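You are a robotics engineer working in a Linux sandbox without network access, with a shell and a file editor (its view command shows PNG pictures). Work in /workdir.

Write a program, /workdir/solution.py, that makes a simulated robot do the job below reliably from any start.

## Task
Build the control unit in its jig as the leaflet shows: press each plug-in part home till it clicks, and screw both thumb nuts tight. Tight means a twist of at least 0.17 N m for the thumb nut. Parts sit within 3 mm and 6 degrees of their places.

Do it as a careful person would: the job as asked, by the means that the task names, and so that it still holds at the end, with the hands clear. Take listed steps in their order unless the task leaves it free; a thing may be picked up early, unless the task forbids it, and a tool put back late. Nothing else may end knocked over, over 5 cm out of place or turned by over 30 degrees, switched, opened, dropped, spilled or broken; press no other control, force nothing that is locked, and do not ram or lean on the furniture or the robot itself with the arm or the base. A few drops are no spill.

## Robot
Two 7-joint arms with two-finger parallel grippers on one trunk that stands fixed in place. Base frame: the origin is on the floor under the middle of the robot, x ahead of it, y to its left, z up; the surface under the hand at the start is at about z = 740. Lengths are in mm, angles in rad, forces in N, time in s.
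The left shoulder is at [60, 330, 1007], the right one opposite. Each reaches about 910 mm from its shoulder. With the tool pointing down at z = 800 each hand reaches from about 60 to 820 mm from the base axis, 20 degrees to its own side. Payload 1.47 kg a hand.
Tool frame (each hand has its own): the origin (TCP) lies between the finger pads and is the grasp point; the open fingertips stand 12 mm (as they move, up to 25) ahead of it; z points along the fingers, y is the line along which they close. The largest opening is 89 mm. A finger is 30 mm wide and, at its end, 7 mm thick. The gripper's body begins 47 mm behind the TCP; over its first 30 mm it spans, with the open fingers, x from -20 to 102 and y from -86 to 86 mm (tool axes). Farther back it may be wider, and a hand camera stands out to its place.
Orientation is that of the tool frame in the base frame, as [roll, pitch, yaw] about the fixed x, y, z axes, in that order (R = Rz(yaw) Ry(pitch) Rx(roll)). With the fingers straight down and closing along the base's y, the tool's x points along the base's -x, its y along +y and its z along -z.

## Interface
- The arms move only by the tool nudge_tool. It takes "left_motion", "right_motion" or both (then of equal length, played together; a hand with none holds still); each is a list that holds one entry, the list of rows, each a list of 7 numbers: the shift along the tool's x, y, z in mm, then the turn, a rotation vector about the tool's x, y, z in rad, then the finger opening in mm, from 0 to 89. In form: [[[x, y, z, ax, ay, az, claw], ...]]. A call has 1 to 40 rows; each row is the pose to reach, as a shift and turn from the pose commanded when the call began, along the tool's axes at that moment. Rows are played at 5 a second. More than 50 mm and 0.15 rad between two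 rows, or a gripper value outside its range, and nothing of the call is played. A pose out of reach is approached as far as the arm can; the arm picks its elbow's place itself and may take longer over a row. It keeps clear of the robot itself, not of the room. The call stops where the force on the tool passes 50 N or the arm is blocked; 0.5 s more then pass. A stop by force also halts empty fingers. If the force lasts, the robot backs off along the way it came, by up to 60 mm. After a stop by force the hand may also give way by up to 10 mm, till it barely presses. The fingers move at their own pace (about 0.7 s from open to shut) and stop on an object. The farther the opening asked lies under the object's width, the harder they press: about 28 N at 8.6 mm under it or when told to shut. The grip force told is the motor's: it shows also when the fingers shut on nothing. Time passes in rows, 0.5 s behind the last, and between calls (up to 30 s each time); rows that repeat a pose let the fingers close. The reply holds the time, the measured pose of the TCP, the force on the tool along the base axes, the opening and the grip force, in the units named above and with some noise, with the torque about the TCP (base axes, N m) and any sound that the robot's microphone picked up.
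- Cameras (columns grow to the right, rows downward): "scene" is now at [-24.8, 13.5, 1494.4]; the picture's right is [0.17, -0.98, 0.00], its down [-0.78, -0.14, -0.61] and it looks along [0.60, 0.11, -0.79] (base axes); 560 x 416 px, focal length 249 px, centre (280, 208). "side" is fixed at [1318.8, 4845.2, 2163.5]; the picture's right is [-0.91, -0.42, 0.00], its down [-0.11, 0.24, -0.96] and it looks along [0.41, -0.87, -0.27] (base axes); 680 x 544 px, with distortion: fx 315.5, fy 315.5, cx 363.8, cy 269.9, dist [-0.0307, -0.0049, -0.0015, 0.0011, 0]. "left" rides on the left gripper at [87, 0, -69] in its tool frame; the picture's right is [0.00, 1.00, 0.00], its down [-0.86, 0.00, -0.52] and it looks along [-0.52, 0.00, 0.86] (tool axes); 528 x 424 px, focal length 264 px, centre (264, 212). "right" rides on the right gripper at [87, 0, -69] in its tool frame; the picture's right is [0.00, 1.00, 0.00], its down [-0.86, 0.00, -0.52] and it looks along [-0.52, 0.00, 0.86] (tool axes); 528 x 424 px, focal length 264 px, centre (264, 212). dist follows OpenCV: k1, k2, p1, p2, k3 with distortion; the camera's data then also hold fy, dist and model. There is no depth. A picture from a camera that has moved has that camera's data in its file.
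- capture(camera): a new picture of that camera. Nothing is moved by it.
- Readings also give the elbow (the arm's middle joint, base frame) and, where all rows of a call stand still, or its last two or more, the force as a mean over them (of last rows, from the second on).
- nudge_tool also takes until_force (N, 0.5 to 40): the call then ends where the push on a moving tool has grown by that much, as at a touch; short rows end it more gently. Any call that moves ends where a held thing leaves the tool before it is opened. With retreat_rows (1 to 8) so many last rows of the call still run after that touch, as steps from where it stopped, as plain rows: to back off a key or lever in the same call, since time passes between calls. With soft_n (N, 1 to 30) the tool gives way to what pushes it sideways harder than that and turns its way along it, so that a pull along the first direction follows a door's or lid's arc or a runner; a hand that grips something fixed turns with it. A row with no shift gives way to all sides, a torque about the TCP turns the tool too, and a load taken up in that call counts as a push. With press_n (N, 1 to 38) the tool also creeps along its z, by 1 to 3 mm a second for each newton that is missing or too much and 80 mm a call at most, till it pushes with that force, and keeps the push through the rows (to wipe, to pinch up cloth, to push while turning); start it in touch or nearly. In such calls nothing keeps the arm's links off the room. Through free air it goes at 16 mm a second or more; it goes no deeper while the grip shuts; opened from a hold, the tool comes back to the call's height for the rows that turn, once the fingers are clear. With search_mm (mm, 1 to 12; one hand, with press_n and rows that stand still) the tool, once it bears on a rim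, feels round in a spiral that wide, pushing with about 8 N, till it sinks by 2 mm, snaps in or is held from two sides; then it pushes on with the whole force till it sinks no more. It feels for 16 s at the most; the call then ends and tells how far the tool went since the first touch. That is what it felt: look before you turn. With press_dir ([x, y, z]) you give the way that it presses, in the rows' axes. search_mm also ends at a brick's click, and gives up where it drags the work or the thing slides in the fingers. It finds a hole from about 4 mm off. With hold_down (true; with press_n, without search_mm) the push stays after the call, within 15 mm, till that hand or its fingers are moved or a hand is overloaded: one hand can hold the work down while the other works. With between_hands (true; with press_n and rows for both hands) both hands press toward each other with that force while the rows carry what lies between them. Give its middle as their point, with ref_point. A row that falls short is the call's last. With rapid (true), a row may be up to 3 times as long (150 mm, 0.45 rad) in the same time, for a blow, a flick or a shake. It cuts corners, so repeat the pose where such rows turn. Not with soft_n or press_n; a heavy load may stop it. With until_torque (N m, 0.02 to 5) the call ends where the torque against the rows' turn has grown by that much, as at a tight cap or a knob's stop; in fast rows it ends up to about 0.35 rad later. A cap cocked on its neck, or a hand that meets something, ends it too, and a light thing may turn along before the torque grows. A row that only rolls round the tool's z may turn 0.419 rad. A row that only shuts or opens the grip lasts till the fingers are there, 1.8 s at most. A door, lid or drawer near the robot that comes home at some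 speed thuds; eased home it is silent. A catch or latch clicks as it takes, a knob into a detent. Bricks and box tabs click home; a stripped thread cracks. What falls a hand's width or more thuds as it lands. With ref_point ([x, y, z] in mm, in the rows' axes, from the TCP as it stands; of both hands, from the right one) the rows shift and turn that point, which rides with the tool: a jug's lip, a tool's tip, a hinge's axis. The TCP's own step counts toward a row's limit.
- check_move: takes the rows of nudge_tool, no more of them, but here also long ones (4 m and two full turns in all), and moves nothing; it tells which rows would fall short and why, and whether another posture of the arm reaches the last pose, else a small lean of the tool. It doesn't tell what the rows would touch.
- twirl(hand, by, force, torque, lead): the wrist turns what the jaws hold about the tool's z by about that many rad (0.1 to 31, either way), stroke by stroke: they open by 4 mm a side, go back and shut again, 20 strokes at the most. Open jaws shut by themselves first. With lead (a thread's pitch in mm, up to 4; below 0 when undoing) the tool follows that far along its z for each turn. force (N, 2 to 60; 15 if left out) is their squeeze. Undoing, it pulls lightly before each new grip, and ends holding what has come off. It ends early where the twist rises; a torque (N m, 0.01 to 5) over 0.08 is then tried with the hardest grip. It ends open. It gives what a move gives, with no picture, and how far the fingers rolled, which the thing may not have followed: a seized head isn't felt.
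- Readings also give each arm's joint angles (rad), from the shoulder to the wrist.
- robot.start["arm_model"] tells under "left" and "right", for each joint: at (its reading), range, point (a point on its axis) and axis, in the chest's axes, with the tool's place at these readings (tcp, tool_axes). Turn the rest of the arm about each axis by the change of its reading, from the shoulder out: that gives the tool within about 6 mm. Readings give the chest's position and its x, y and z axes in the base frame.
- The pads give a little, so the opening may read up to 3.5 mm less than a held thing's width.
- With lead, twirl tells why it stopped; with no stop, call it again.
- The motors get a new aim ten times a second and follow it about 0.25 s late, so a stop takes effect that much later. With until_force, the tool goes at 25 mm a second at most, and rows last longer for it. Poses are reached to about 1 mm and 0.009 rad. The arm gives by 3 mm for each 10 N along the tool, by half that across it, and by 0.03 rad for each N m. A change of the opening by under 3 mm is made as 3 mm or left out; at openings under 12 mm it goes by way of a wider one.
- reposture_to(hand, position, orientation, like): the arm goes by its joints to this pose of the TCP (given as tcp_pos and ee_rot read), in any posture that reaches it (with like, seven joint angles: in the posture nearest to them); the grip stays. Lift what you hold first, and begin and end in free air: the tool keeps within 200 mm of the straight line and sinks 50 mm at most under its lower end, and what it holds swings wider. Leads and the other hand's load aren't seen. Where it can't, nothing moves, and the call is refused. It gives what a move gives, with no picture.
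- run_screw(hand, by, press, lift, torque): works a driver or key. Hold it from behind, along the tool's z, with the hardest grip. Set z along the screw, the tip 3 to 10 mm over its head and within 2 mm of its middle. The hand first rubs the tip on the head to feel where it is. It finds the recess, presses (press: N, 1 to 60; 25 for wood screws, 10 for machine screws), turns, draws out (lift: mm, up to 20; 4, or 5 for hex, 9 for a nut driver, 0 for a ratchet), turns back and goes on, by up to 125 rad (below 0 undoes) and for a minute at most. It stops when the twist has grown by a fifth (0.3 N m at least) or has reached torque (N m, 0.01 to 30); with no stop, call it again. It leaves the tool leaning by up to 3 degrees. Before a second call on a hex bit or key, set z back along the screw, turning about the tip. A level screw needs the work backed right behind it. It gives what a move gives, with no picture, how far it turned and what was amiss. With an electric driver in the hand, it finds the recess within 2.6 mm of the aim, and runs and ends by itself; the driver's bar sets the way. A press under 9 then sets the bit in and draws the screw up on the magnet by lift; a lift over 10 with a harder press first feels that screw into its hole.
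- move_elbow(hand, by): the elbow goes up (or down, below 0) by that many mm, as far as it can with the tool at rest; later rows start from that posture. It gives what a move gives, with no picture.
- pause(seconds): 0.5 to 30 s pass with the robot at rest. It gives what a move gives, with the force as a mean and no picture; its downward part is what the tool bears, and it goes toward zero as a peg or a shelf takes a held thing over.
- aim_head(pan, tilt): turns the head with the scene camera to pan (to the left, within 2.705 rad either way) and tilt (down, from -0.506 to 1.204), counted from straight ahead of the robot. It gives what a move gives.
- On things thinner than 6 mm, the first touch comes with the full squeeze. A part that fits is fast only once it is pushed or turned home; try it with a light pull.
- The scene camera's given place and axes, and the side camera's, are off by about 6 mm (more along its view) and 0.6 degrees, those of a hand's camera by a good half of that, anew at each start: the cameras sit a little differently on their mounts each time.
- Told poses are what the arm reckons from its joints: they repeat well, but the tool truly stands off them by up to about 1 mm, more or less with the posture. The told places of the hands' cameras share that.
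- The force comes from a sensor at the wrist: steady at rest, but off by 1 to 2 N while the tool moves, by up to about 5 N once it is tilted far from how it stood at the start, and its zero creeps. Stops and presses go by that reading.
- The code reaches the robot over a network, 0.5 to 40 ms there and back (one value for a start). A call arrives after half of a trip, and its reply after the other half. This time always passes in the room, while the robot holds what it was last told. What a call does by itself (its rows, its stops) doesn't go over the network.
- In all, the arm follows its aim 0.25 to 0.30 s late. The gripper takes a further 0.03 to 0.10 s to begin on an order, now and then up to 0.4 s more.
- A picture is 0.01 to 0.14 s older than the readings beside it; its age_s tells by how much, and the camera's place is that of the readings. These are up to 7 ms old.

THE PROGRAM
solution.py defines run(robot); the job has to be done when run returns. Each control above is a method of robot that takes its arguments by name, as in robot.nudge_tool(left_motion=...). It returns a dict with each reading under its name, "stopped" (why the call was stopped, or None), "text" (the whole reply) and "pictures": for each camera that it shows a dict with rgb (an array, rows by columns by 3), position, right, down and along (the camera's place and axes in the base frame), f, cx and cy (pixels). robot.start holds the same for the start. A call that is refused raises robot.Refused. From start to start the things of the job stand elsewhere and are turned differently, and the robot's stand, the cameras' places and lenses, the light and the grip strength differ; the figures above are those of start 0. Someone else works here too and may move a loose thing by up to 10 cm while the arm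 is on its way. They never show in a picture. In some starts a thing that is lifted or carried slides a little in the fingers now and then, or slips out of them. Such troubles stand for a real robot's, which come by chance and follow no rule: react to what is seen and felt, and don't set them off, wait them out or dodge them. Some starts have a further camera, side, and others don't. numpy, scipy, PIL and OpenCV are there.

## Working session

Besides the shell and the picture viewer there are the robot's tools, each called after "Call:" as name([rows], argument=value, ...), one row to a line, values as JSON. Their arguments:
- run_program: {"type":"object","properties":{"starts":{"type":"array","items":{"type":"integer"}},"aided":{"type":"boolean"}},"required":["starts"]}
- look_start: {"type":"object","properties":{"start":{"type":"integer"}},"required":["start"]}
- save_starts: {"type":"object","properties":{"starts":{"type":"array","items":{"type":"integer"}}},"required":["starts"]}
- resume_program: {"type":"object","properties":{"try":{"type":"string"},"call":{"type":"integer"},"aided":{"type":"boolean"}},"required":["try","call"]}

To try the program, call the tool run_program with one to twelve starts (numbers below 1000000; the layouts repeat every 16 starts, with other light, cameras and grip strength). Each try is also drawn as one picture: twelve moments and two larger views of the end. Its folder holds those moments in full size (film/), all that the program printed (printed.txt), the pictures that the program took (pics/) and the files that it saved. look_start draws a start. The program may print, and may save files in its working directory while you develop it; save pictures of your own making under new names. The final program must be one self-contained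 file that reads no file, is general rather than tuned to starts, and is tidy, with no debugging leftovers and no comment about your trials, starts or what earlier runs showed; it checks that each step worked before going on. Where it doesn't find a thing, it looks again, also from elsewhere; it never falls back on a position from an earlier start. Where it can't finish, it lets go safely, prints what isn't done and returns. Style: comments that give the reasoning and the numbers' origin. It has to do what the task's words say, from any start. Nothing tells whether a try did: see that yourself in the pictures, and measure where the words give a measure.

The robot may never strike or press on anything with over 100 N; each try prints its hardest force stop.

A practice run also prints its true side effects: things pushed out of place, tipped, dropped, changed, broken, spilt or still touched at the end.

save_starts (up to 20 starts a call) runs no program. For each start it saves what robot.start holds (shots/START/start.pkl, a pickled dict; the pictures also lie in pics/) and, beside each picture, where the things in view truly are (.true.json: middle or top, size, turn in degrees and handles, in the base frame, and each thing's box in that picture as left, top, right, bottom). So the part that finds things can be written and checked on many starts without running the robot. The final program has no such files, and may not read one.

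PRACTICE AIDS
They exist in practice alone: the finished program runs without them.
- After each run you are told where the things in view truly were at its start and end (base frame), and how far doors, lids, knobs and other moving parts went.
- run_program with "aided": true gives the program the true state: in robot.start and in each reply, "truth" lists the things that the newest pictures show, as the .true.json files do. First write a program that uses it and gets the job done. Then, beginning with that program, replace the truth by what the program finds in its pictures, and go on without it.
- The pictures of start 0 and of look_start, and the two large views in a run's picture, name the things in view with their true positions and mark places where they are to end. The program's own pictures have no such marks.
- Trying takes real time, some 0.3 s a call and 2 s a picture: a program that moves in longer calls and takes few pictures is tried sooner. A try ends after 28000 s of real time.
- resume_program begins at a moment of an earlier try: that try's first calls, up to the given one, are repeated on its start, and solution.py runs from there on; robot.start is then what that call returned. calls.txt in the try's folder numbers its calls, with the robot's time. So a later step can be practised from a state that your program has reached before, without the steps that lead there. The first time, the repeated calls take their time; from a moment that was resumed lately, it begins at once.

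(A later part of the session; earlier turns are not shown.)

```bash
cd /workdir && cat src/35_find.py
```

```text
class Plan:
    """A grid over the bench, on which the views are laid together."""

    def __init__(self, low, high, cell):
        axes = [np.arange(a, b, cell) for a, b in zip(low[:2], high[:2])]
        self.cell, self.xy = cell, np.stack(np.meshgrid(*axes, indexing="ij"), -1)

    def points(self, z):
        return np.dstack([self.xy, np.broadcast_to(z, self.xy.shape[:2])])

    def holds(self, point):
        return bool(((point[:2] >= self.xy[0, 0]) & (point[:2] <= self.xy[-1, -1])).all())

    def blend(self, views, z, measure, hidden=()):
        """The mean over the views of measure(view, points) at height z, 0 where unseen.
        Steep views count most. hidden lists the corners of solids to leave out."""
        points, total, weight = self.points(z), 0.0, 1e-2
        for view in views:
            free = np.zeros(view.size[::-1], np.float32)
            free[2:-2, 2:-2] = 1
            own = [at(T, corners) for shape, T in view.blockers for corners in shape.corners]
            for corners in own + list(hidden):
                pixels = np.clip(view.pixels(corners), -20000, 20000).astype(np.int32)
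                cv2.fillConvexPoly(free, cv2.convexHull(pixels), 0)
            pixels, steep = view.pixels(points), unit(view.T[:3, 3] - points)[..., 2]
            share = sample(cv2.erode(free, np.ones((7, 7))), pixels) * steep ** 6
            total = total + share * measure(view, points)
            weight = weight + share
        return (total / weight).astype(np.float32)

    def colour(self, views, z, colour, least=-1, hidden=()):
        return self.blend(views, z, lambda view, points: np.maximum(
            sample(view.odds(colour), view.pixels(points)), least), hidden)

    def blur(self, values, width):
        return cv2.GaussianBlur(values, (0, 0), width / self.cell)

    def peaks(self, values, least, spacing):
        """Places of the local maxima, highest first."""
        values, found = np.where(values < cv2.dilate(values, np.ones((3, 3))), least, values), []
        while values.max() > least and len(found) < 30:
            found.append(self.xy[np.unravel_index(values.argmax(), values.shape)])
            values[norm(self.xy - found[-1]) < spacing] = least
        return found


def best_views(views, point, count, border=25):
    seeing = [view for view in views if view.sees(np.array([point]), border)[0]]
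    return sorted(seeing, key=lambda view: norm(view.T[:3, 3] - point))[:count]


FLAT_SLACK = (5, 5, 1, 0.001, 0.001, 0.05)


def match_large(shape, views, plan, floor, yaws):
    """Match the top view of a large thing, with mat around it, against the plan.
    Returns the best few poses, level on this floor."""
    half = int(shape.radius / plan.cell) + 5
    grid = Plan([-half * plan.cell] * 2, [(half + 0.5) * plan.cell] * 2, plan.cell).points(0)
    colours = sorted(set(shape.colours) & set(COLOURS))
    height = 41 if shape is COVER else 8          # of most of what shows from above
    maps = {colour: np.pad(plan.colour(views, floor + height, colour), half)
            for colour in colours + ["mat"]}
    matches = []
    for yaw in yaws:
        solid = shape.cast(1e5 * Z, grid.reshape(-1, 3) @ turn(yaw * Z) - 1e5 * Z)[1]
        labels = np.array(shape.colours + ["air"])[solid].reshape(grid.shape[:2])
        body = (labels != "air").astype(np.uint8)
        labels[cv2.dilate(body, np.ones((9, 9))) > body] = "mat"
        score = sum(cv2.matchTemplate(maps[c], (labels == c).astype(np.float32), cv2.TM_CCORR)
                    / np.sqrt((labels == c).sum() + 1) for c in maps)
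        matches += [(score[tuple(np.round((xy - plan.xy[0, 0]) / plan.cell).astype(int))],
                     pose([*xy, floor], turn(yaw * Z)))
                    for xy in plan.peaks(score, score.max() * 0.7, 100)[:2]]
    return distinct(matches, 4, 40, 0.5)


def fit_large(shape, poses, views, slack=FLAT_SLACK, reaches=(9, 6, 4, 2, 1.5)):
    """The best of the fits from these poses; None if no view shows any of them."""
    tries = [(T, best_views(views, at(T, shape.middle), 5)) for T in poses]
    fits = [Fit(shape, T, chosen, slack, reaches, 6, True) for T, chosen in tries if chosen]
    return max(fits, key=lambda fit: fit.support, default=None)


def find_large(shape, views, plan, table):
    """The jig and the tray stand on the table and face the robot. The board and the cover
    lie any way, and after a fall also aslant on other things."""
    yaws = np.radians(range(-120, -59, 6) if shape in (JIG, TRAY) else range(0, 360, 6))
    flat = fit_large(shape, match_large(shape, views, plan, table, yaws), views)
    if not flat or shape in (JIG, TRAY):
        return flat
    poses = [flat.T]
    if flat.support < 0.35:                       # true fits have 0.4 and more
        poses += [T for rise in (15, 40, 65) for T in match_large(shape, views, plan, table + rise, yaws)[:2]]
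        poses += [T @ spin(0.22 * axis) for T in poses for axis in (X, Y, -X, -Y)]
    leaning = fit_large(shape, poses, views, (9, 9, 9, 0.1, 0.1, 0.1), (20, 14, 9, 9, 6, 4, 2, 1.5))
    return leaning if leaning and leaning.support > flat.support + 0.08 else flat


def find_leaflet(views, plan, table):
    """The leaflet is paper up to its lower and side edges, with mat seen beyond them."""
    def border(inset):
        foot = [(x, inset, 0) for x in np.linspace(-200, 200, 14)]
        return at(SHEET, foot + [(s * (210 - inset), y, 0) for s in SIDES for y in range(10, 130, 20)])

    matches = []
    for yaw in np.radians(np.arange(-126, -53, 3)):
        R, score = turn(yaw * Z), 0.0
        for view, (inset, colour) in itertools.product(views, ((5, "grey"), (-8, "mat"))):
            pixels = view.pixels(plan.points(table)[:, :, None] + border(inset) @ R.T)
            inside = ((pixels > 0) & (pixels < view.size)).all(-1)
            score = score + (sample(view.odds(colour), pixels) * inside).sum(-1)
        matches += [(score.max(), pose([*xy, table], R)) for xy in plan.peaks(score, 0, 1000)]
    fits = [Fit(LEAFLET, T, views, FLAT_SLACK, (9, 6, 4, 2, 1.5), 6)
            for T in distinct(matches, 3, 10, 0.04)]
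    return max(fits, key=lambda fit: fit.support, default=None)


def distinct(matches, count, distance, angle):
    """The poses of the best (score, pose) matches that differ from each other."""
    kept = []
    for _, T in sorted(matches, key=lambda match: -match[0]):
        if all(np.greater(apart(T, other), (distance, angle)).any() for other in kept):
            kept.append(T)
        if len(kept) == count:
            break
    return kept


def paint(shape, T, view, pixels):
    """The colour that the body shows at each of a grid of pixels."""
    solid = shape.cast(at(inv(T), view.T[:3, 3]), view.rays(pixels.reshape(-1, 2)) @ T[:3, :3])[1]
    return np.array(shape.colours + ["air"])[solid].reshape(pixels.shape[:2])


class Patch:
    """A square of one view around a small part, about 28 cells to the part."""

    def __init__(self, shape, middle, view, span=0.0):
        self.shape, self.view, self.half = shape, view, 17
        self.centre = view.pixels(middle)
        across = unit(np.cross(middle - view.T[:3, 3], view.T[:3, :2].T))
        self.step = norm(view.pixels(middle + shape.radius * across) - self.centre).max() / 14
        self.extra = int(np.ceil(1.5 * span * 14 / shape.radius))
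        wide = self._grid(self.half + self.extra)
        along = unit(view.rays(wide.reshape(-1, 2))) * norm(middle - view.T[:3, 3])
        self.seen = view.sees(view.T[:3, 3] + along).reshape(wide.shape[:2])
        self.odds = {colour: sample(view.odds(colour), wide) * self.seen
                     for colour in set(shape.colours) & set(COLOURS)}
        if "white" in self.odds:                  # on the pale tray, white proves nothing
            border = np.r_[self.odds["white"][[0, -1]].ravel(), self.odds["white"][:, [0, -1]].ravel()]
            self.odds["white"] = np.minimum(self.odds["white"], 1 - np.mean(border > 0)).astype(np.float32)
        self.edges = sample(view.edges, wide) * self.seen

    def _grid(self, half):
        steps = np.arange(-half, half + 1) * self.step
        return self.centre + np.stack(np.meshgrid(steps, steps), -1)

    def match(self, T, edge_weight=1.0):
        """For each shift, the cells that have the part's colours less those
        that haven't, and the part's area. Its main colour should also stop
        at its outline and at its labels and bare metal."""
        labels = paint(self.shape, T, self.view, self._grid(self.half))
        known, body = np.isin(labels, list(self.odds)), (labels != "air").astype(np.uint8)
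        rim = (cv2.dilate(body, np.ones((5, 5))) > 0) & ~known
        masks = [(odds, labels == colour) for colour, odds in self.odds.items()]
        masks.append((-np.maximum(self.odds[self.shape.colours[0]], 0), rim))
        main = (labels == self.shape.colours[0]).astype(np.uint8)
        masks.append((self.edges, cv2.morphologyEx(main, cv2.MORPH_GRADIENT, np.ones((3, 3)))
                      * edge_weight / 2))
        return sum(cv2.matchTemplate(odds, mask.astype(np.float32), cv2.TM_CCORR)
                   for odds, mask in masks), known.sum()

    def shifts(self, points):
        return (self.view.pixels(points) - self.centre) / self.step + self.extra


LOOSE_SLACK, NO_SLACK = (3, 3, 2, 0.15, 0.15, 0.2), (1e-5,) * 6


class Part:
    """A part of some kind at pose T, and how sure that is."""

    def __init__(self, kind, T, rating=1.0):
        self.kind, self.T, self.rating, self.middle = kind, T, rating, at(T, kind.shape.middle)

    def overlaps(self, other):
        """Whether the two claim the same place, as seen from above."""
        level = pose(Z * (self.middle[2] - other.middle[2]))
        step = inv(self.T) @ level @ other.T
        ours, theirs = self.kind.shape, other.kind.shape
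        return norm(self.middle - other.middle) < 45 and any(
            ((points > shape.low) & (points < shape.high)).all(1).mean() > 0.15
            for shape, points in ((ours, at(step, theirs.skin)), (theirs, at(inv(step), ours.skin))))


class Sighting(Part):
    """A fit of a part, rated by its edges and, if it is small, by its colours."""

    def __init__(self, kind, T, views, slack=LOOSE_SLACK, reaches=(4, 3, 2, 1.5), creases=False):
        fit = Fit(kind.shape, T, views, slack, reaches, 5 if kind.large else 2, creases or kind.large)
        super().__init__(kind, fit.T, 2 * fit.support)
        self.support = fit.support
        if not kind.large:
            matches = [Patch(kind.shape, self.middle, view).match(self.T, 0) for view in views]
            colour = sum(score[0, 0] for score, _ in matches) / max(sum(a for _, a in matches), 1)
            self.rating = fit.support + 0.5 * colour
        if kind is SPACER:
            ends = at(self.T, [0 * Z, -kind.height * Z])
            self.rating += 0.6 * np.mean([view.bores(ends).max() for view in views])

    @property
    def present(self):
        """Glare can wash the colour out, so a clear outline where it is expected will do."""
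        return self.rating > 0.22 or self.support > 0.2


def orientations(kind, rest):
    standing = abs(rest[2, 2]) > 0.5
    full = 1 if standing and kind.round else 180 if standing or kind.two_way else 360
    return [turn(yaw * Z) @ rest for yaw in np.radians(np.arange(0, full, 15))]


def match_poses(kind, rotations, middle, floor, views, span):
    """The best place within span of middle for each rotation, as (score, pose)."""
    shape = kind.shape
    patches = [Patch(shape, middle, view, span + 6) for view in views]
    steps = np.linspace(-span, span, 2 * int(span / 1.2) + 1)
    offsets = np.stack(np.meshgrid(steps, steps, [0, 3, 6, 10]), -1).reshape(len(steps), -1, 3)
    matches = []
    for R in rotations:
        resting = floor - ((shape.points - shape.middle) @ R[2]).min()
        places = offsets + [middle[0], middle[1], resting]
        score = -offsets[..., 2] * len(views)     # most parts lie on the floor
        for patch in patches:
            score = score + sample(patch.match(pose(middle - R @ shape.middle, R))[0],
                                   patch.shifts(places))
        best = np.unravel_index(score.argmax(), score.shape)
        matches.append((score[best], pose(places[best] - R @ shape.middle, R)))
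    return matches


def settled(kind, T, floor):
    """The pose nearest to T in which the part lies flat on the floor."""
    R = T[:3, :3]
    up = max(np.r_[R.T, -R.T], key=lambda axis: axis[2])
    if kind.round:
        up = R[:, 2] * np.sign(R[2, 2]) if abs(R[2, 2]) > 0.7 else unit(Z - R[2, 2] * R[:, 2])
    T = about(at(T, kind.shape.middle), align(up, Z)) @ T
    return pose(Z * (floor - at(T, kind.shape.points)[:, 2].min())) @ T


def best_of(sightings):
    return max(sightings, key=lambda sighting: sighting.rating)


def reversed_ends(kind, T):
    return T @ about(-Z * kind.body[2] / 2, turn(np.pi * X))


def disc_votes(T, view):
    """How much it looks as if a capacitor at pose T had its silver disc at the top, its blue
    end at the bottom. Blue counts double, because a gleam can make the blue end look silvery."""
    votes = 0.0
    for sign, z in ((1, 0), (-1, -CAPACITOR.height)):
        points = at(T, rod(0, 0, 7, z, z))
        facing = sign * unit(view.T[:3, 3] - points[0]) @ T[:3, 2]
        blue = np.mean(sample(view.odds("blue"), view.pixels(points)) * view.sees(points))
        votes -= sign * max(facing - 0.1, 0) * max(blue, 2 * blue)
    return votes


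def blade_votes(T, view):
    """The share of the blades that shows as brass, for a relay at pose T."""
    points = at(T, list(itertools.product((-8.1, 8.1), range(-8, 9, 4), (-28, -31, -34))))
    brass = sample(cv2.dilate(view.odds("yellow"), np.ones((3, 3))), view.pixels(points))
    return np.mean(np.maximum(brass, 0) * view.behind([(RELAY_BODY, T)]).sees(points))


def leg_votes(T, view):
    """How clearly the legs' outline shows, for a fuse at pose T. Seen edge on, they say nothing."""
    _, offsets, weights = edge_rows(FUSE_LEGS, T, view.behind([(FUSE_BODY, T)]), T[:3, 3], 2, 1, False)
    facing = abs(unit(view.T[:3, 3] - T[:3, 3]) @ T[:3, 0])
    return max(facing - 0.3, 0) * weights @ np.exp(-(offsets / 1.2) ** 2) / (len(weights) + 5)


def collar_votes(T, view):
    """How well a nut's face suits the pose T. Outward from the bore its top is even to a
    twentieth of its brightness; across the collar underneath, that jumps by a fifth."""
    facing = unit(view.T[:3, 3] - T[:3, 3]) @ T[:3, 2]
    z = 0 if facing > 0 else -NUT.height
    rings = np.array([at(T, rod(0, 0, size, z, z)) for size in np.linspace(9, 19, 5)])
    red = sample(view.rgb, view.pixels(rings))[..., 0]
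    jump = np.median(abs(np.diff(red, 2, 0)).max(0)) / (red.mean() + 1e-3)
    return np.sign(facing) * max(abs(facing) - 0.7, 0) * (0.1 - jump)


def oriented(kind, T, views):
    """Most parts' bodies have much the same outline whichever end is the top. Of those
    poses, the one that the part's details speak for; in doubt, T itself."""
    cues = {CAPACITOR: (disc_votes, 0.02), NUT: (collar_votes, 0.005),
            **dict.fromkeys(RELAYS, (blade_votes, 0.3)), **dict.fromkeys(FUSES, (leg_votes, 0.06))}
    if kind not in cues:
        return T
    votes, doubt = cues[kind]
    turns = [R for R in SQUARE if R[2, 2] < 0.5] if kind in RELAYS else [OVERTURNED]
    poses = [T] + [T @ about(-Z * kind.body[2] / 2, R) for R in turns]
    return max(poses, key=lambda other: sum(votes(other, view) for view in views) + doubt * (other is T))


def settle_on(part, floors, views):
    """Fit a part anew. Its ends, or a relay's sides, may look much alike, so each
    is tried; and it lies flat unless it clearly leans and has something to lean on."""
    kind, found = part.kind, []
    first = oriented(kind, part.T, views)
    for swap in [0 * X] + [np.pi * X] * (not kind.two_way) + [np.pi / 2 * Z] * (kind in RELAYS):
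        T = oriented(kind, first @ about(-Z * kind.body[2] / 2, turn(swap)), views)
        leaning = Sighting(kind, T, views, reaches=(3, 2, 1.5))
        leaning.rating -= 0.05 if np.ptp(floors) > 2 else 0.2
        lowest = at(leaning.T, kind.shape.points)[:, 2].min()
        flat = settled(kind, leaning.T, floors[abs(floors - lowest).argmin()])
        found.append(Sighting(kind, flat, views, (3, 3, 0.3, 0.001, 0.001, 0.2), (3, 2, 1.5)))
        if np.greater(apart(flat, leaning.T), (3, 0.12)).any():     # more than the fit's own error
            found.append(leaning)
    return best_of(found)


def sight(kind, xy, floors, views, span=10):
    """The likeliest pose of a part of this kind near xy, however it lies.
    floors holds the heights of what is under that place."""
    floor = np.percentile(floors, 25)
    middle, found = np.array([*xy[:2], floor + kind.body.min() / 2]), []
    for rest in kind.rests + kind.rare:
        usual = any(rest is other for other in kind.rests)
        matches = match_poses(kind, orientations(kind, rest), middle, floor, views, span)
        found.append(best_of(Sighting(kind, T, views) for T in distinct(matches, 1 + 2 * usual, 8, 0.4)))
        found[-1].rating -= 0.06 * (not usual)
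    best = best_of(found)
    if best.rating < 0.2:
        return best
    if np.ptp(floors) > 2:
        leans = [turn(0.4 * towards(yaw)) @ best.T[:3, :3] for yaw in np.arange(8) * np.pi / 4]
        rivals = distinct(match_poses(kind, leans, best.middle, floor, views, 4), 3, 8, 0.4)
        best = best_of([best] + [Sighting(kind, T, views) for T in rivals])
    return settle_on(best, floors, views)
```

```bash
cd /workdir && cat src/10_geom.py src/20_models.py
```

```text
# ---------------------------------------------------------------------------
# Geometry. Poses are 4 x 4 matrices; lengths are in mm, angles in rad.
# ---------------------------------------------------------------------------
X, Y, Z = np.eye(3)


def turn(rotvec):
    return cv2.Rodrigues(np.asarray(rotvec, float))[0]


def rotvec(R):
    return Rotation.from_matrix(R[:3, :3]).as_rotvec()


def pose(p=(0, 0, 0), R=np.eye(3)):
    T = np.eye(4)
    T[:3, :3], T[:3, 3] = R[:3, :3], p
    return T


def spin(vector):
    return pose(R=turn(vector))


def inv(T):
    return pose(-T[:3, :3].T @ T[:3, 3], T[:3, :3].T)


def at(T, points):
    return np.asarray(points, float) @ T[:3, :3].T + T[:3, 3]


def norm(v):
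    return np.linalg.norm(v, axis=-1)


def unit(v):
    return v / np.maximum(norm(v), 1e-9)[..., None]


def heading(v):
    return np.arctan2(v[1], v[0])


def towards(yaw):
    return np.array([np.cos(yaw), np.sin(yaw), 0.0])


def wrap(angle):
    return (angle + np.pi) % (2 * np.pi) - np.pi


def align(a, b):
    """The smallest rotation that takes direction a to direction b."""
    axis = np.cross(a, b)
    return turn(unit(axis) * np.arctan2(norm(axis), a @ b))


def about(point, R):
    return pose(point - R @ point, R)


def apart(A, B):
    """Distance and angle between two poses."""
    return norm(A[:3, 3] - B[:3, 3]), norm(rotvec(A[:3, :3].T @ B[:3, :3]))


def between(A, B, share):
    """The pose that lies this share of the straight way from A to B."""
    step = inv(A) @ B
    return A @ pose(step[:3, 3] * share, turn(rotvec(step) * share))


def frame(x, z):
    """The rotation with this z axis whose x axis lies nearest to x."""
    y = unit(np.cross(z, x))
    return np.c_[np.cross(y, unit(z)), y, unit(z)]


def down(yaw, pitch=0.0):
    """A tool that points down, its camera toward yaw, its fingers pitched that way."""
    return frame(towards(yaw), -Z) @ turn(pitch * Y)


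def box(x, y, wide, deep, low, high, bevel=0.0):
    """Corners of an upright box with its middle over (x, y)."""
    half = np.array([wide, deep, high - low]) / 2
    insets = bevel * (1 - np.eye(3)) if bevel else np.zeros((1, 3))
    signs = np.array(list(itertools.product((-1, 1), repeat=3)))
    return (signs[:, None] * (half - insets)).reshape(-1, 3) + [x, y, (low + high) / 2]


def rod(x, y, diameter, low, high, bevel=0.0, sides=16):
    """Corners of a prism that stands for an upright cylinder."""
    angle = np.arange(sides) * 2 * np.pi / sides
    grow = 2 / (1 + np.cos(np.pi / sides))        # the same mean radius as the circle
    rings = {(bevel, low), (0.0, low + bevel), (0.0, high - bevel), (bevel, high)}
    return np.vstack([np.c_[x + (diameter / 2 - inset) * grow * np.cos(angle),
                            y + (diameter / 2 - inset) * grow * np.sin(angle),
                            np.full(sides, z)] for inset, z in sorted(rings)])


class Shape:
    """A rigid body made of convex solids, each given as (colour, corners)."""

    def __init__(self, solids):
        self.colours = [colour for colour, _ in solids]
        self.corners = [corners for _, corners in solids]
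        self.points = np.vstack(self.corners)
        self.low, self.high = self.points.min(0), self.points.max(0)
        self.middle = (self.low + self.high) / 2
        self.radius = norm(self.points - self.middle).max()
        self.centres = np.array([c.mean(0) for c in self.corners])
        self.radii = np.array([norm(c - c.mean(0)).max() for c in self.corners])
        self.planes, edges, owners = [], [], []
        for index, corners in enumerate(self.corners):
            hull = ConvexHull(corners)
            faces = hull.equations
            first = (abs(faces[:, None] - faces).max(2) < 1e-5).argmax(1)
            self.planes.append(faces[np.unique(first)])
            for i, k in zip(*np.nonzero(first[:, None] < first[hull.neighbors])):
                a, b = corners[np.delete(hull.simplices[i], k)]
                edges.append((a, b, faces[i, :3], faces[hull.neighbors[i, k], :3]))
                owners.append(index)
        self.edges, self.owners = np.array(edges), np.array(owners)

    def skin(self):
        """Points all over the surface, too close for a finger to pass between."""
        points = []
        for corners in self.corners:
            spacing = np.clip(np.ptp(corners, axis=0).max() / 50, 2.5, 8)
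            for triangle in corners[ConvexHull(corners).simplices]:
                count = int(norm(triangle - np.roll(triangle, 1, 0)).max() / spacing) + 1
                i, k = np.tril_indices(count + 1)
                points.append(np.c_[count - i, i - k, k] / count @ triangle)
                cells = np.round(points[-1] / spacing * 1.5)
                points[-1] = points[-1][np.unique(cells, axis=0, return_index=True)[1]]
        return np.unique(np.vstack(points + [self.points]).round(2), axis=0)

    def cast(self, origin, rays):
        """First hit of each ray, in ray lengths, and the solid hit (-1: none)."""
        depth, solid = np.full(len(rays), np.inf), np.full(len(rays), -1)
        to = self.centres - origin
        near = (to ** 2).sum(1) - (unit(rays) @ to.T) ** 2 <= self.radii ** 2 + 1e-6
        for index in np.flatnonzero(near.any(0)):
            chosen, planes = np.flatnonzero(near[:, index]), self.planes[index]
            slope = planes[:, :3] @ rays[chosen].T + 1e-12
            cut = -(planes[:, :3] @ origin + planes[:, 3])[:, None] / slope
            enter = np.where(slope < 0, cut, 0).max(0)
            leave = np.where(slope > 0, cut, np.inf).min(0)
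            hit = (enter < leave) & (enter < depth[chosen])
            depth[chosen[hit]], solid[chosen[hit]] = enter[hit], index
        return depth, solid

    def distance(self, points, limit):
        """How near the points come to the body (below 0: inside), up to limit."""
        points = points[((points > self.low - limit) & (points < self.high + limit)).all(1)]
        if not len(points):
            return limit
        spread = ((points ** 2).sum(1)[:, None] - 2 * points @ self.centres.T
                  + (self.centres ** 2).sum(1))
        near = spread < (self.radii + limit) ** 2
        for index in np.flatnonzero(near.any(0)):
            planes = self.planes[index]
            heights = planes[:, :3] @ points[near[:, index]].T + planes[:, 3:]
            limit = min(limit, heights.max(0).min())
        return limit


# ---------------------------------------------------------------------------
# The gripper, in its tool frame.
# ---------------------------------------------------------------------------
CAMERA = pose([87, 0, -69], Rotation.from_euler("xyz", [-0.5435, 0, np.pi / 2]).as_matrix())


def tip(gap):
    """How far the fingertips stand ahead of the TCP; they swing on 55 mm links."""
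    return np.sqrt(55 ** 2 - (gap / 2 - 9) ** 2) - 29.8


def finger_plate(y0, y1, width, back, front, corner):
    rim = [(side * (width / 2 - corner * (1 - np.cos(a))), front - corner * (1 - np.sin(a)))
           for side in (-1, 1) for a in (0, np.pi / 4, np.pi / 2)]
    rim += [(-width / 2, back), (width / 2, back)]
    return np.array([(x, y, z) for x, z in rim for y in (y0, y1)])


@functools.lru_cache(64)
def fingers(gap):
    """Pad, plate and rib of both fingers, as measured in close pictures. They
    touch things 1.6 mm sooner than they seem to."""
    end, y = tip(gap) - 1.6, gap / 2 - 0.1
    layers = ((0, 1.9, 29.3, 1.0, 3), (1.9, 6.9, 31.4, 0, 3), (6.9, 13.9, 15, 8.1, 4.6))
    return Shape([("black", finger_plate(side * (y + inner), side * (y + outer), width,
                                         end - 44, end - short, corner))
                  for side in (-1, 1) for inner, outer, width, short, corner in layers])


@functools.lru_cache(64)
def knuckles(gap):
    """Blocks around all that lies between the fingers and the gripper's body."""
    return Shape([(None, box(0, 0, 36, 172, -80, -42))]
                 + [(None, np.vstack([box(0, side * (gap / 2 + 15), 33, 30, -47, tip(gap) - 37),
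                                      box(0, side * 47, 36, 78, -80, -37)])) for side in (-1, 1)])


@functools.lru_cache(256)
def hand_hull(gap, with_fingers=True):
    """The room that the hand takes."""
    end = tip(gap)
    layers = [(33, 20, 38)] + [(31.4, 7, 0), (15, 14, 9)] * with_fingers
    solids = [box(0, side * (gap + thick) / 2, width, thick, -47, end - short)
              for side in (-1, 1) for width, thick, short in layers]
    solids += [np.vstack([box(0, 0, 16, gap + 40, -47, end - 36),
                          box(0, 0, 36, 125 + gap / 2, -80, -45)]),
               np.vstack([box(0, 0, 40, 110, -50, -47), box(0, 0, 80, 130, -150, -85)]),
               box(61, 0, 82, 46, -100, -47),     # the camera and its bracket
               rod(0, 0, 100, -300, -150, sides=8)]
    return Shape([(None, corners) for corners in solids])


# ---------------------------------------------------------------------------
# The things of the job. All sizes were measured in calibrated pictures from
# several sides. The unit's frame has x to the right as seen from its labelled
# front, y to its back and z up.
# ---------------------------------------------------------------------------
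SIDES = (-1, 1)
STUDS = [(-84, 5), (84, 5)]
RELAY_SOCKETS = [(-69, 48), (-23, 48), (23, 48), (69, 48)]
FUSE_SOCKETS = [(-79, -43), (-52, -43), (-25, -43), (2, -43)]
LINK_SOCKETS = [(40, -43), (76, -43)]
CAPACITOR_SOCKETS = [(-56, 2), (-28, 2)]
MODULE_SOCKET = (46, 2)
TRANSFORMER = (2, 2)
CASE_FLOOR, POST_TOP, CASE_RIM, STUD_TOP = 12, 20, 26, 75

JIG = Shape(
    [("grey", box(0, 0, 252, 195.5, 0, 8)), ("grey", box(0, 0, 206, 150, 8, CASE_FLOOR)),
     ("label", box(0, -91, 68.5, 11.2, 7.5, 8.1))]
    + [("grey", box(s * 103.3, 0, 3, 154, 8, CASE_RIM)) for s in SIDES]
    + [("grey", box(0, s * 75.5, 209.6, 3, 8, CASE_RIM)) for s in SIDES]
    + [("post", rod(s * x, y, 14, CASE_FLOOR, POST_TOP)) for s in SIDES
       for x, y in ((88, 50), (88, -50), (30, 50), (30, -50), STUDS[1])]
    + [("steel", rod(x, y, 4.8, POST_TOP, STUD_TOP, 1, 8)) for x, y in STUDS]
    + [("black", box(s * 50, -82.5, 33.5, 11, 11.5, 25.3, 1)) for s in SIDES]
    + [("stop", box(s * 109.3, t * 70.5, 6.6, 30, 8, 16)) for s in SIDES for t in SIDES]
    + [("stop", box(s * 97.6, t * 82.2, 30, 6.6, 8, 16)) for s in SIDES for t in SIDES]
    + [("nest", box(s * 21.8, t * 12.8, 2, 10, CASE_FLOOR, 15)) for s in SIDES for t in SIDES]
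    + [("nest", box(s * 17.8, t * 16.8, 10, 2, CASE_FLOOR, 15)) for s in SIDES for t in SIDES])

TRAY = Shape(
    [("grey", box(0, 0, 260, 240, 0, 6)), ("label", box(0, -111.5, 68.5, 11.2, 5.5, 6.1))]
    + [("holder", box(x, 29, 30, 30, 6, 17.3)) for x in (-90, -30, 30, 90)]
    + [("holder", box(x, -30.5, 15.5, 33.3, 6, 16.3)) for x in (-100, -50)]
    + [("holder", box(x, -85, 7.4, 22.2, 6, 13.7)) for x in (-105, -65, -25, 15)]
    + [("holder", box(80, -85, 43.7, 9, 6, 13.7))]
    + [("holder", rod(x, 89, 4, 6, 20, sides=8)) for x in (-105, -65)])

# An A3 sheet that leans back; its frame lies in the middle of its lower edge.
SHEET = pose([0, 0, 4], turn(X * np.radians(60.5)))
LEAFLET = Shape([("grey", at(SHEET, box(0, 149.5, 420, 299, -2, 0)))])

BOARD = Shape(
    [("board", box(0, 0, 196, 138, 0, 2.2)),
     ("dark", box(*TRANSFORMER, 22.5, 22, 2.2, 21.5)),
     ("yellow", box(*TRANSFORMER, 24.2, 12.1, 3, 24.4)),
     ("dark", box(*MODULE_SOCKET, 44, 10, 2.2, 10))]
    + [("white", box(x, y, 30, 30, 2.2, 13)) for x, y in RELAY_SOCKETS]
    + [("white", rod(x, y, 24, 2.2, 10)) for x, y in CAPACITOR_SOCKETS]
    + [("dark", box(x, y, 7.5, 23, 2.2, 10)) for x, y in FUSE_SOCKETS]
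    + [("dark", box(x, y, 16, 34, 2.2, 12)) for x, y in LINK_SOCKETS]
    + [("gold", rod(x, y, 9, 1.5, 2.25)) for x, y in STUDS])

COVER = Shape(
    [("black", box(0, 0, 209.6, 153.4, 0, 41.2)), ("black", box(0, 5, 80, 15, 41.2, 57.5)),
     ("white", box(0, -44, 90.3, 30.2, 40.5, 41.3)), ("yellow", box(0, -68, 180, 6.6, 40.5, 41.3))]
    + [("hole", rod(x, y, 6.7, 40.5, 41.25)) for x, y in STUDS])

# How a small part can rest. Its frame lies in the middle of its top, z up.
UPRIGHT, X_UP, Y_UP, OVERTURNED = (turn(axis * np.pi / 2) for axis in (0 * X, -Y, X, 2 * X))
AXES = (X, Y, Z, -X, -Y, -Z)
SQUARE = [frame(x, z) for x in AXES for z in AXES if x @ z == 0]     # all 24 turns of a cube


class Kind:
    """A sort of part. body is the box (x, y, height) that fingers may take it by,
    top the middle of that box's top, and bite how far down they take it to fit it.
    rests holds its usual ways to lie, rare the others."""

    def __init__(self, name, count, shape, body, bite, rests=(), rare=(), round_=False,
                 two_way=False, top=(0, 0, 0)):
        self.name, self.count, self.shape, self.bite = name, count, shape, bite
        self.body, self.top = np.array(body, float), np.array(top, float)
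        self.rests, self.rare, self.round, self.two_way = list(rests), list(rare), round_, two_way
        self.colour, self.height = shape.colours[0], top[2] - shape.low[2]
        self.large = shape.radius > 100

    def width(self, grip):
        """How wide it is between the fingers, at this pose in the tool frame."""
        if self.large:
            return abs(grip[1, :3]).round() @ self.body
        return np.ptp(self.shape.points @ grip[1, :3]).round(1)


def fuse(colour):
    solids = [(colour, box(0, 0, 4.9, 18.9, -2, 0, 0.4)),
              (colour, box(0, 0, 4.5, 18.6, -12.4, -1, 0.4))]
    solids += [("tin", box(0, s * 4.65, 0.8, 5.2, -19, -12.4, 0.3)) for s in SIDES]
    return Kind(colour + " fuse", 1, Shape(solids), (4.8, 18.8, 12.4), 6.2,
                [X_UP], [UPRIGHT, Y_UP, OVERTURNED])


def relay(colour, count):
    solids = [(colour, box(0, 0, 27.8, 27.8, -25, 0, 1.6))]
    solids += [("yellow", box(s * 8.1, 0, 1.3, 18.4, -34.7, -25, 0.3)) for s in SIDES]
    return Kind(colour + " relay", count, Shape(solids), (28, 28, 25), 10,
                [X_UP, Y_UP], [UPRIGHT, OVERTURNED])


FUSES = [fuse(colour) for colour in ("yellow", "red", "green", "blue")]
FUSE_BODY = Shape([(None, box(0, 0, 6, 20, -13.2, 0))])
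FUSE_LEGS = Shape([("tin", corners) for corners in FUSES[0].shape.corners[2:]])
RELAYS = BLACK_RELAY, ORANGE_RELAY = relay("black", 3), relay("orange", 1)
RELAY_BODY = Shape([("black", BLACK_RELAY.shape.corners[0])])
COPPER = Kind("copper block", 1, Shape([("orange", box(0, 0, 40, 30, -8, 0, 0.6))]),
              (40, 30, 8), 4.4, [UPRIGHT], [X_UP, Y_UP], two_way=True)
MODULE = Kind("logic module", 1,
              Shape([("purple", box(0, 0, 39.6, 9, -27, 0, 1.5)),
                     ("yellow", box(0, 0, 34, 1.6, -33.8, -27, 0.5)),
                     ("label", box(0, 0, 29.3, 9.1, -19.3, -4.7))]),
              (40, 9, 27), 13, [Y_UP], [UPRIGHT, X_UP, OVERTURNED])
CAPACITOR = Kind("capacitor", 2,
                 Shape([("blue", rod(0, 0, 17.6, -32, 0, 1)), ("tin", rod(0, 0, 14, -1, 0.1))]),
                 (18, 18, 32), 15, [X_UP, UPRIGHT], [OVERTURNED], round_=True)
LINK = Kind("bus link", 2,
            Shape([("orange", box(0, 0, 8.4, 30.5, -12.1, -2.2, 0.5)),
                   ("white", box(0, 0, 12.1, 21, -13, 0, 1.5))]
                  + [("orange", box(0, s * 13.1, 6.5, 1.2, -21.9, -12.1, 0.3)) for s in SIDES]),
            (12, 30.5, 12.5), 6.2, [X_UP], [UPRIGHT, OVERTURNED, Y_UP])
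SPACER = Kind("spacer", 2,
              Shape([("white", rod(0, 0, 14, -42, 0)), ("hole", rod(0, 0, 5.6, -42.05, 0.05))]),
              (14, 14, 42), 18, [UPRIGHT, X_UP], round_=True, two_way=True)
NUT = Kind("thumb nut", 2,
           Shape([("yellow", rod(0, 0, 24.9, -9.8, 0)), ("yellow", rod(0, 0, 14.5, -14, -9.8)),
                  ("hole", rod(0, 0, 4.8, -14.05, 0.05))]),
           (24.9, 24.9, 9.8), 9.5, [UPRIGHT], [X_UP, OVERTURNED], round_=True)
PLUGS = [MODULE, CAPACITOR, *RELAYS, *FUSES, LINK]
KINDS = [MODULE, BLACK_RELAY, ORANGE_RELAY, COPPER, CAPACITOR, NUT, LINK, *FUSES, SPACER]

# The board is taken by its transformer, the cover by its handle.
POWER_BOARD = Kind("power board", 1, BOARD, (24, 24, 22), 18, top=(*TRANSFORMER, 24.4))
UNIT_COVER = Kind("cover", 1, COVER, (80, 15, 16), 13.5, top=(0, 5, 57.5))
```

```bash
cd /workdir && cat dev/sub.py dev/final.sh dev/build.sh; cat dev/s_all.py; cat dev/s_drop.py; cat dev/tail_dev.py; grep -h -o '"stopped": "[^"]*"' runs/019_start*/replies.txt 2>/dev/null | sort | uniq -c | sort -rn | head; head -c 600 runs/019_start92/replies.txt
```

```text
def sub(f,a,b):
    s=open(f).read(); assert s.count(a)==1,(f,a[:80],s.count(a)); open(f,'w').write(s.replace(a,b))
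def cut(f,a,b,new):
    s=open(f).read(); assert s.count(a)==1,(f,a,s.count(a)); i=s.index(a); k=s.index(b,i+1) if b else len(s); open(f,'w').write(s[:i]+new+s[k:])
#!/bin/bash
# final build: no note() lines
cd /workdir; cat src/*.py | grep -v '^\s*note(' > solution.py; python -c "import solution"; grep -n 'note(' solution.py; awk 'length>110{print FILENAME": "FNR": "length}' solution.py; wc -l solution.py
#!/bin/bash
# usage: dev/build.sh [tail]
cd /workdir; cat src/*.py ${1:+dev/tail_$1.py} > solution.py; python -c "import solution"
python dev/names.py
if not job.bench.large:
    job.survey(); save(job,'survey')
def fit(job,step,old=Job.fit):
    save(job,f'held{job.done}'); old(job,step)
Job.fit=fit
for i in cfg.get('steps',{}).get(os.getcwd().split('start')[-1].split('_')[0],range(cfg['until'])):
    if i>=job.done:
        job.done=i; job.do(STEPS[i]); job.done+=1; save(job,f'done{job.done}')
job.stand_clear()
def main(job,cfg):
    S=os.getcwd().split('start')[-1].split('_')[0]; rng=np.random.default_rng(int(S)); t0=time.time()
    class Dropped(Exception): pass
    if not job.bench.large:
        job.survey(); save(job,'survey')
    plan={'n':0}
    def drop(arm):
        b=job.bench; kind=arm.load; where=plan['where'][plan['n']%len(plan['where'])]
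        for _ in range(300):
            if where=='tray': p=at(b.large[TRAY],[rng.uniform(-115,115),rng.uniform(-100,50),0])
            elif where=='jig': p=at(b.large[JIG],[rng.uniform(-95,95),rng.uniform(-65,65),0])
            elif where=='near': p=at(b.large[JIG],[rng.uniform(-190,40),rng.uniform(-90,30),0])
            R=down(heading(p-arm.chain.shoulder)+rng.uniform(-1,1)*(0.5 if kind.large else 1.5),0 if kind.large else rng.uniform(-.6,.6))
            if kind.large: R=turn(rng.uniform(-.4,.4)*Z)@b.large[JIG][:3,:3]@arm.grip[:3,:3].T
            if kind is NUT: R=down(heading(p-arm.chain.shoulder),rng.uniform(.7,1.2))
            for h in range(40,260,8):
                T=pose(p+h*Z,R)
                if arm.clear([T],plan['h']): break
            if arm.reaches(T): break
        else: return
        arm.go(T); c=arm.claw; arm.play([arm.goal],arm.gap+12); arm.play([arm.goal],c); plan['n']-=1
        note('DROP',kind.name,where,p); raise Dropped()
    def pick(job,arm,part,grasp,old=Job.pick):
        old(job,arm,part,grasp)
        if plan['n']>0 and plan['mode']=='pick': drop(arm)
    def fit(job,step,old=Job.fit):
        if plan['n']>0: drop(job.left)
        save(job,f'held{job.done}'); old(job,step)
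    Job.fit,Job.pick=fit,pick
    for i,n,mode,h,*where in cfg['drops'][S]:
        plan.update(n=n,mode=mode,where=where,h=h); job.done=i
        while True:
            if time.time()-t0>cfg.get('limit',4200): plan['n']=0
            if time.time()-t0>cfg.get('limit',4200)+500: return
            try: job.do(STEPS[i]); break
            except Dropped:
                job.recover(False); save(job,'drop')
            except Trouble as e:
                print('GAVE UP',e); save(job,'gaveup'); job.stand_clear(); break
        job.done+=1; save(job,f'done{job.done}')
    job.stand_clear()
main(job,cfg)


import sys, pickle, time, os, json, re, traceback
_G={}
def _reg():
    R={}
    for k in KINDS+[POWER_BOARD,UNIT_COVER]: R['k'+k.name]=k; R['s'+k.name]=k.shape
    R.update(JIG=JIG,TRAY=TRAY,LEAFLET=LEAFLET,robot=_G['robot']); R.update({f'st{i}':s for i,s in enumerate(STEPS)}); return R
def save(job,name):
    ids={id(v):k for k,v in _reg().items()}
    class P(pickle.Pickler):
        def persistent_id(s,o): return ids.get(id(o))
    job.left.readings.pop('pictures',None)
    keep=job.shifts,job.askew; job.shifts=job.askew=None; P(open(f'ck_{_G["n"]}_{name}.pkl','wb')).dump(job); job.shifts,job.askew=keep
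def load(f):
    class U(pickle.Unpickler):
        def persistent_load(s,k): return _reg()[k]
        def find_class(s,m,n): return globals()[n] if n in globals() and 'numpy' not in m and 'scipy' not in m else super().find_class(m,n)
    return U(open(f,'rb')).load()
def overlay(view,bodies,centre,r,out,text):
    c=view.pixels(centre); s=out/(2*r); M=np.array([[s,0,-(c[0]-r)*s],[0,s,-(c[1]-r)*s]])
    im=cv2.warpAffine((255*(view.raw[...,::-1]/255.)**.8).astype(np.uint8),M,(out,out),flags=cv2.INTER_CUBIC)
    for i,(sh,T) in enumerate(bodies):
        for u in view.pixels(outline(sh,T,view.behind(bodies[:i]),4/s,sh.radius>90)[0]):
            x,y=np.round(M@[*u,1]).astype(int)
            if 0<=x<out and 0<=y<out: im[y,x]=(255,0,255) if im[y,x].mean()>110 else (0,255,0)
    cv2.putText(im,text,(2,11),0,0.38,(0,255,255),1); return im
def note(*a,show=None):
    print(f'[{_G["n"]}]',*[round(float(x),2) if isinstance(x,(float,np.floating)) else np.round(x,3 if abs(x).max()<.1 else 1) if isinstance(x,np.ndarray) else x for x in a])
    if show:
        sh,T=show[1][0]; os.makedirs('v',exist_ok=True)
        for i,v in enumerate(show[0]):
            big=sh.radius>90; tag=f'{_G["n"]:04d}_{a[0].split()[0]}{i}'
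            cv2.imwrite(f'v/{tag}.png',overlay(v,show[1],v.T[:3,3]+v.T[:3,2]*99 if big else at(T,sh.middle),264 if big else 75,600 if big else 300,tag))
        pickle.dump(([dict(picture=v.picture,T=v.T,gain=v.gain) for v in show[0]],[T for _,T in show[1]],[(a.tool,a.gap,a.load and a.load.name,a.grip) for a in _G['job'].arms]),open(f'v/{tag}.pkl','wb'))
class Spy:
    def __init__(s,r): s.r=r; s.start=r.start; s.Refused=r.Refused
    def __getattr__(s,name):
        def f(**k):
            _G['n']+=1
            try: rep=getattr(s.r,name)(**k)
            except s.Refused as e: _G['calls'].write(f'{_G["n"]} {name} REFUSED {e}\n'); raise
            h=k.get('hand') or k.get('camera') or ('left' if 'left_motion' in k else 'right')
            known=('text','pictures','truth','time_s','chest position','chest axes','head pan, tilt')
            other={q:v for q,v in rep.items() if q not in known and not q.startswith(('left','right','taken','stops so','stopped in')) and v is not None}
            o={q:v for q,v in k.items() if q not in('hand','camera','left_motion','right_motion','position','orientation','like')}
            _G['calls'].write(f'{_G["n"]} t={rep.get("time_s")} {name} {h} {len(k.get(h+"_motion",[[]])[0])} {o} p={rep.get(h+"_tcp_pos")} F={rep.get(h+"_contact_force")} M={rep.get(h+"_torque")} gap={rep.get(h+"_finger_gap")} g={rep.get(h+"_grasp_force")} {other}\n')
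            _G['texts'].write(f'--- {_G["n"]}\n'+'\n'.join(l for l in rep['text'].split('\n') if not l.startswith(('left','right','chest','head','time_s')))+'\n')
            if name=='capture' and rep.get('truth'): _G['truth'].write(f'{_G["n"]} '+json.dumps(rep['truth'])+'\n')
            return rep
        return f
def run(robot):
    cfg=json.load(open('/workdir/dev/cfg.json')); out=sys.stdout; sys.stdout=open('log.txt','w',buffering=1); t0=time.time()
    np.set_printoptions(suppress=True,precision=3,linewidth=170)
    _G.update(n=0,robot=Spy(robot),calls=open('replies.txt','w',buffering=1),texts=open('texts.txt','w',buffering=1),truth=open('truth.txt','w',buffering=1))
    sys.modules.setdefault(Job.__module__,type(sys)('m')).__dict__.update({k:v for k,v in globals().items() if isinstance(v,type) and v.__module__==Job.__module__})
    try:
        if robot.start.get('time_s',1)>0:
            job=_G['job']=load(cfg['ck']); job.left.readings.update(robot.start); job.shifts,job.askew=itertools.cycle(SHIFTS),itertools.cycle(ASKEW); _G['n']=int(cfg['ck'].split('ck_')[1].split('_')[0])
        else:
            job=_G['job']=Job(_G['robot'])
        exec(open('/workdir/dev/'+cfg.get('scripts',{}).get(os.getcwd().split('start')[-1].split('_')[0],cfg['script'])).read(),globals(),dict(job=job,cfg=cfg))
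    except Exception: traceback.print_exc(file=sys.stdout); out.write(traceback.format_exc()[-90:])
    print('real',time.time()-t0); out.write(f'done {_G["job"].done}\n')
1 t=3.1 reposture_to left 0 {} p=[299.9, 480.1, 999.2] F=[0.1, 0.1, -0.1] M=[-0.01, 0.01, 0.0] gap=88.7 g=0.0 {}
2 t=4.1 nudge_tool left 2 {} p=[300.1, 480.0, 999.4] F=[0.0, -0.1, 0.0] M=[0.01, 0.0, -0.01] gap=88.7 g=0.0 {}
3 t=7.6 reposture_to right 0 {} p=[354.5, -96.2, 935.3] F=[0.1, 0.3, -0.2] M=[0.0, 0.03, 0.03] gap=88.7 g=0.1 {}
4 t=8.7 nudge_tool right 2 {} p=[354.5, -96.1, 935.3] F=[0.2, 0.2, -0.2] M=[0.01, 0.04, 0.04] gap=80.0 g=0.0 {}
5 t=None capture right 0 {} p=None F=None M=None gap=None g=None {}
6 t=10.7 nudge_tool right 7 {} p=[514.2, -87.9, 935.9] F=[0.0, 0.0, 0.0] M=[0.04, 0
```

```bash
cd /workdir && cat dev/tr dev/sq dev/det.py dev/ck.py | head -220; df -h /workdir | tail -1; du -sh runs
```

```text
#!/bin/bash
# troubles of a run with call numbers
for d in /workdir/runs/$1_start${2:-*}; do echo "== $(basename $d)"; awk '/^\[[0-9]+\]/{n=$1; next} /^(Traceback|  |real|<run|solution)/{next} {print n, substr($0,1,130)}' $d/log.txt | head -${3:-40}; done
#!/bin/bash
# compact story of a run: dev/sq RUN_startS [from-call [to-call]]
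awk -v a=${2:-0} -v b=${3:-99999} '/^\[/{n=substr($1,2)+0} n>=a&&n<=b' /workdir/runs/$1/log.txt | grep -E "DROP|GAVE|take|felt|^[a-z]|set down|pressed|after|twirled|nut height" | sed -E 's/ moved.*//; s/; the commanded.*//; s/ \(the readings.*//; s/^\[([0-9]+)\] take .* (l|r)(eft|ight) cost ([0-9.]+) rating (.*)/\1\2 c\4 r\5/; s/^\[[0-9]+\] felt ([0-9.]+) . (.*)/f\1@\2/; s/^\[[0-9]+\] set down.*/SET/; s/^\[[0-9]+\] (pressed|after|twirled|nut height)/\1/; s/^[a-z ]+: (the )?/!/; s/^\[([0-9]+)\] DROP (.*) \[.*/#\1 DROP \2:/; s/ on their way.*//; s/the twist at.*/TQ/; s/ None//g; s/ +/ /g' | tr '\n' ' ' | tr '#' '\n'; echo
import sys; sys.path.insert(0,'/workdir/dev')
from lib import *
def prep(s):
    D,V=load_survey(s); b=D['bench']; f=f'/tmp/large{s}.pkl'; plan=Plan((250,-480),(950,850),4)
    if not os.path.exists(f):
        Ts=[find_large(sh,V['right' if sh is TRAY else 'left'],plan,740,h,np.radians(yaws)).T for sh,h,yaws in ((JIG,10,[-90]),(TRAY,6,[-90]),(BOARD,8,np.arange(0,360,6)),(COVER,41,np.arange(0,360,6)))]
        Ts.append(find_leaflet([V['right'][2],V['left'][3],V['left'][8],V['leaf'][0]],Plan((680,-200),(960,500),6),740).T); pickle.dump(Ts,open(f,'wb'))
    Ts=pickle.load(open(f,'rb'))
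    for h,T in (('left',Ts[0]),('right',Ts[1])): V[h]=[v.moved(pose([0,0,740-T[2,3]])) for v in V[h]]
    for T in Ts: T[2,3]=740
    b.large=dict(zip((JIG,TRAY,BOARD,COVER,LEAFLET),Ts)); b.find_mat(V['left']+V['right'])
    return D,V,b
def truth_near(D,p,r=9):
    T=[t for t in D['things'] if norm(np.array(t['centre'][:2])-p[:2])<r and max(t['size'])<60]
    return T[0] if T else None
def one(s):
    D,V,b=prep(s); plan=Plan((280,-440),(900,480),2); b.take_stock([V['left'],V['right']],plan); out=[]
    for k in KINDS:
        for i,S in enumerate(sorted([p for p in b.loose if p.kind is k],key=lambda p:-p.rating)):
            t=truth_near(D,S.middle); v=best_views(V['left']+V['right'],S.middle,1,5)[0]
            out.append(dict(s=s,k=k.name,rank=i-k.count,mid=S.middle,r=S.rating,t=t,ok=bool(t and k.name in t['name']),tilt=np.degrees(np.arccos(S.T[2,2])),im=overlay(v,[(k.shape,S.T)],S.middle,28,112,text=f"{s} {k.name[:8]} {S.rating:.2f}")))
    miss=[(s,t['name'],t['centre']) for t in D['things'] if max(t['size'])<60 and not any(o['ok'] and norm(o['mid'][:2]-t['centre'][:2])<9 for o in out)]
    return out,miss,[(s,k.name) for k in KINDS if sum(p.kind is k for p in b.loose)<k.count]
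if __name__=='__main__':
    from multiprocessing import Pool
    t0=time.time(); R=Pool(2).map(one,range(32,48)); out=sum((r[0] for r in R),[]); pickle.dump(out,open('/tmp/det.pkl','wb'))
    print('time',time.time()-t0,len(out),'missed',sum((r[1] for r in R),[])[:20],'short',sum((r[2] for r in R),[]))
    for k in KINDS:
        G=[o for o in out if o['k']==k.name and o['rank']<0]; B=[o for o in out if o['k']==k.name and o['rank']>=0]; r=lambda L:np.sort([o['r'] for o in L])
        print(k.name,len(G),'good',r(G)[[0,1,len(G)//2]],'extra',len(B),r(B)[-3:],'tilt off',sum(abs(o['tilt']-o['t']['tilt'])>15 for o in G if o['ok']))
    ims=[o['im'] for o in sorted(out,key=lambda o:-o['r']) if o['rank']>=0][:28]+[o['im'] for o in sorted(out,key=lambda o:o['r']) if o['rank']<0][:14]
    mont(ims,'/workdir/v/a.png',14,1)
from lib import *
def load_ck(f):
    R={}
    for k in KINDS+[POWER_BOARD,UNIT_COVER]: R['k'+k.name]=k; R['s'+k.name]=k.shape
    R.update(JIG=JIG,TRAY=TRAY,LEAFLET=LEAFLET,robot=None); R.update({f'st{i}':s for i,s in enumerate(STEPS)})
    class U(pickle.Unpickler):
        def persistent_load(s,k): return R[k]
        def find_class(s,m,n): return globals()[n] if n in globals() and 'numpy' not in m and 'scipy' not in m else super().find_class(m,n)
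    return U(open(glob.glob('/workdir/runs/'+f)[0],'rb')).load()
def run_views(run,a,b,job=None,shade=1.0):
    job=job or load_ck(run+'/ck_*survey*'); gaps={'left':80.,'right':80.}; out=[]
    F=iter(sorted((f[:-4] for f in glob.glob(f'/workdir/runs/{run}/pics/*.png') if '/000_' not in f),key=lambda f:int(f.split('/')[-1].split('_')[0])))
    for l in open(f'/workdir/runs/{run}/replies.txt'):
        w=l.split(); n=int(w[0])
        if w[2]=='REFUSED': continue
        g=l.split('gap=')[1].split()[0]
        if g!='None': gaps[w[3]]=max(0,float(g))
        if w[2]=='capture': f=next(F,None)
        if w[2]=='capture' and a<=n<=b:
            h=w[3]; assert h in f; p=json.load(open(f+'.json')); p['rgb']=cv2.imread(f+'.png')[...,::-1].copy()
            arm=getattr(job,h); tool=told_cam(p)@inv(CAMERA); v=View(p,tool@arm.mount,[(fingers(gaps[h]),tool),(knuckles(gaps[h]),tool)],arm.gain,shade); v.n=n; v.h=h; out.append(v)
    return out
import re
KK={k.name:k for k in KINDS+[POWER_BOARD,UNIT_COVER]}
def takes(pat,name):
    for d in sorted(glob.glob('/workdir/runs/'+pat)):
        run=os.path.basename(d); L=open(d+'/log.txt').read().split('\n'); job=load_ck(run+'/ck_*')
        for i,l in enumerate(L):
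            m=re.match(r'\[(\d+)\] take (.*) (left|right) cost ([\d.]+) rating (\S+)',l)
            if not m or not re.search(name,m[2]): continue
            n=int(m[1]); views,Ts,arms=load_note(run,f'{n:04d}_take'); a=arms[m[3]=='right']; o=arms[m[3]!='right']; arm=getattr(job,m[3]); M=views[1].T@inv(a[0]@arm.mount)
            for v in views: v.blockers=[(f(x[1]),T) for x,T in ((a,v.T@inv(arm.mount)),(o,M@o[0])) for f in (fingers,knuckles)]
            yield run[-2:],n,KK[m[2]],float(m[4]),Ts[0],views
/dev/vda        252G  8.2G   73G  11% /
6.6G	runs
```

```bash
cd /workdir && grep -h -o "'stopped': [\"'][^\"']*" runs/01[789]_start*/replies.txt | sed -E 's/[0-9]+(\.[0-9]+)?/N/g' | cut -c1-150 | sort | uniq -c | sort -rn | head -20; grep -h "'stopped'" runs/019_start92/replies.txt | grep -i "force on" | head -2 | cut -c1-420
```

```text
    381 'stopped': "stopped in row N (left hand): the force on the tool changed by as much as was asked; the commanded pose now lies on the row
     94 'stopped': "stopped in row N (right hand): the force on the tool changed by as much as was asked; the commanded pose now lies on the row
     34 'stopped': 'stopped in row N (left hand): it sank and bears again, or is held from two sides; the commanded pose is now the measured one
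     31 'stopped': 'stopped in row N (right hand): the force on the tool passed its limit at N N (the readings are from after the stop); the commanded pose is
     28 'stopped': 'the twist at the wrist rose to the torque asked for
     22 'stopped': 'stopped in row N (left hand): the held thing left the tool; the commanded pose is now the measured one
      9 'stopped': 'stopped in row N (right hand): the held thing left the tool; the commanded pose is now the measured one
      7 'stopped': 'stopped (right hand): the held thing left the tool; the commanded pose is now the measured one
      5 'stopped': 'stopped (left hand): the held thing left the tool; the commanded pose is now the measured one
      3 'stopped': 'stopped in row N (left hand): the force on the tool passed its limit at N N (the readings are from after the stop); the commanded pose is 
      1 'stopped': 'the grip shut on nothing
      1 'stopped': 'stopped in row N (right hand): the arm was blocked (hand on something outside); the commanded pose is now the measured one
      1 'stopped': 'stopped in row N (left hand): the arm was blocked; the commanded pose is now the measured one
124 t=180.9 nudge_tool right 10 {'until_force': 3} p=[447.9, -219.4, 771.1] F=[-0.5, -0.1, 0.5] M=[-0.04, -0.07, -0.04] gap=20.3 g=27.2 {'stopped': "stopped in row 10 (right hand): the force on the tool changed by as much as was asked; the commanded pose now lies on the row's line, as far along as the tool got"}
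139 t=202.5 nudge_tool right 9 {'until_force': 4} p=[469.6, -219.2, 765.0] F=[0.1, 0.0, 0.0] M=[-0.02, 0.0, 0.01] gap=32.5 g=0.1 {'stopped': "stopped in row 9 (right hand): the force on the tool changed by as much as was asked; the commanded pose now lies on the row's line, as far along as the tool got"}
```

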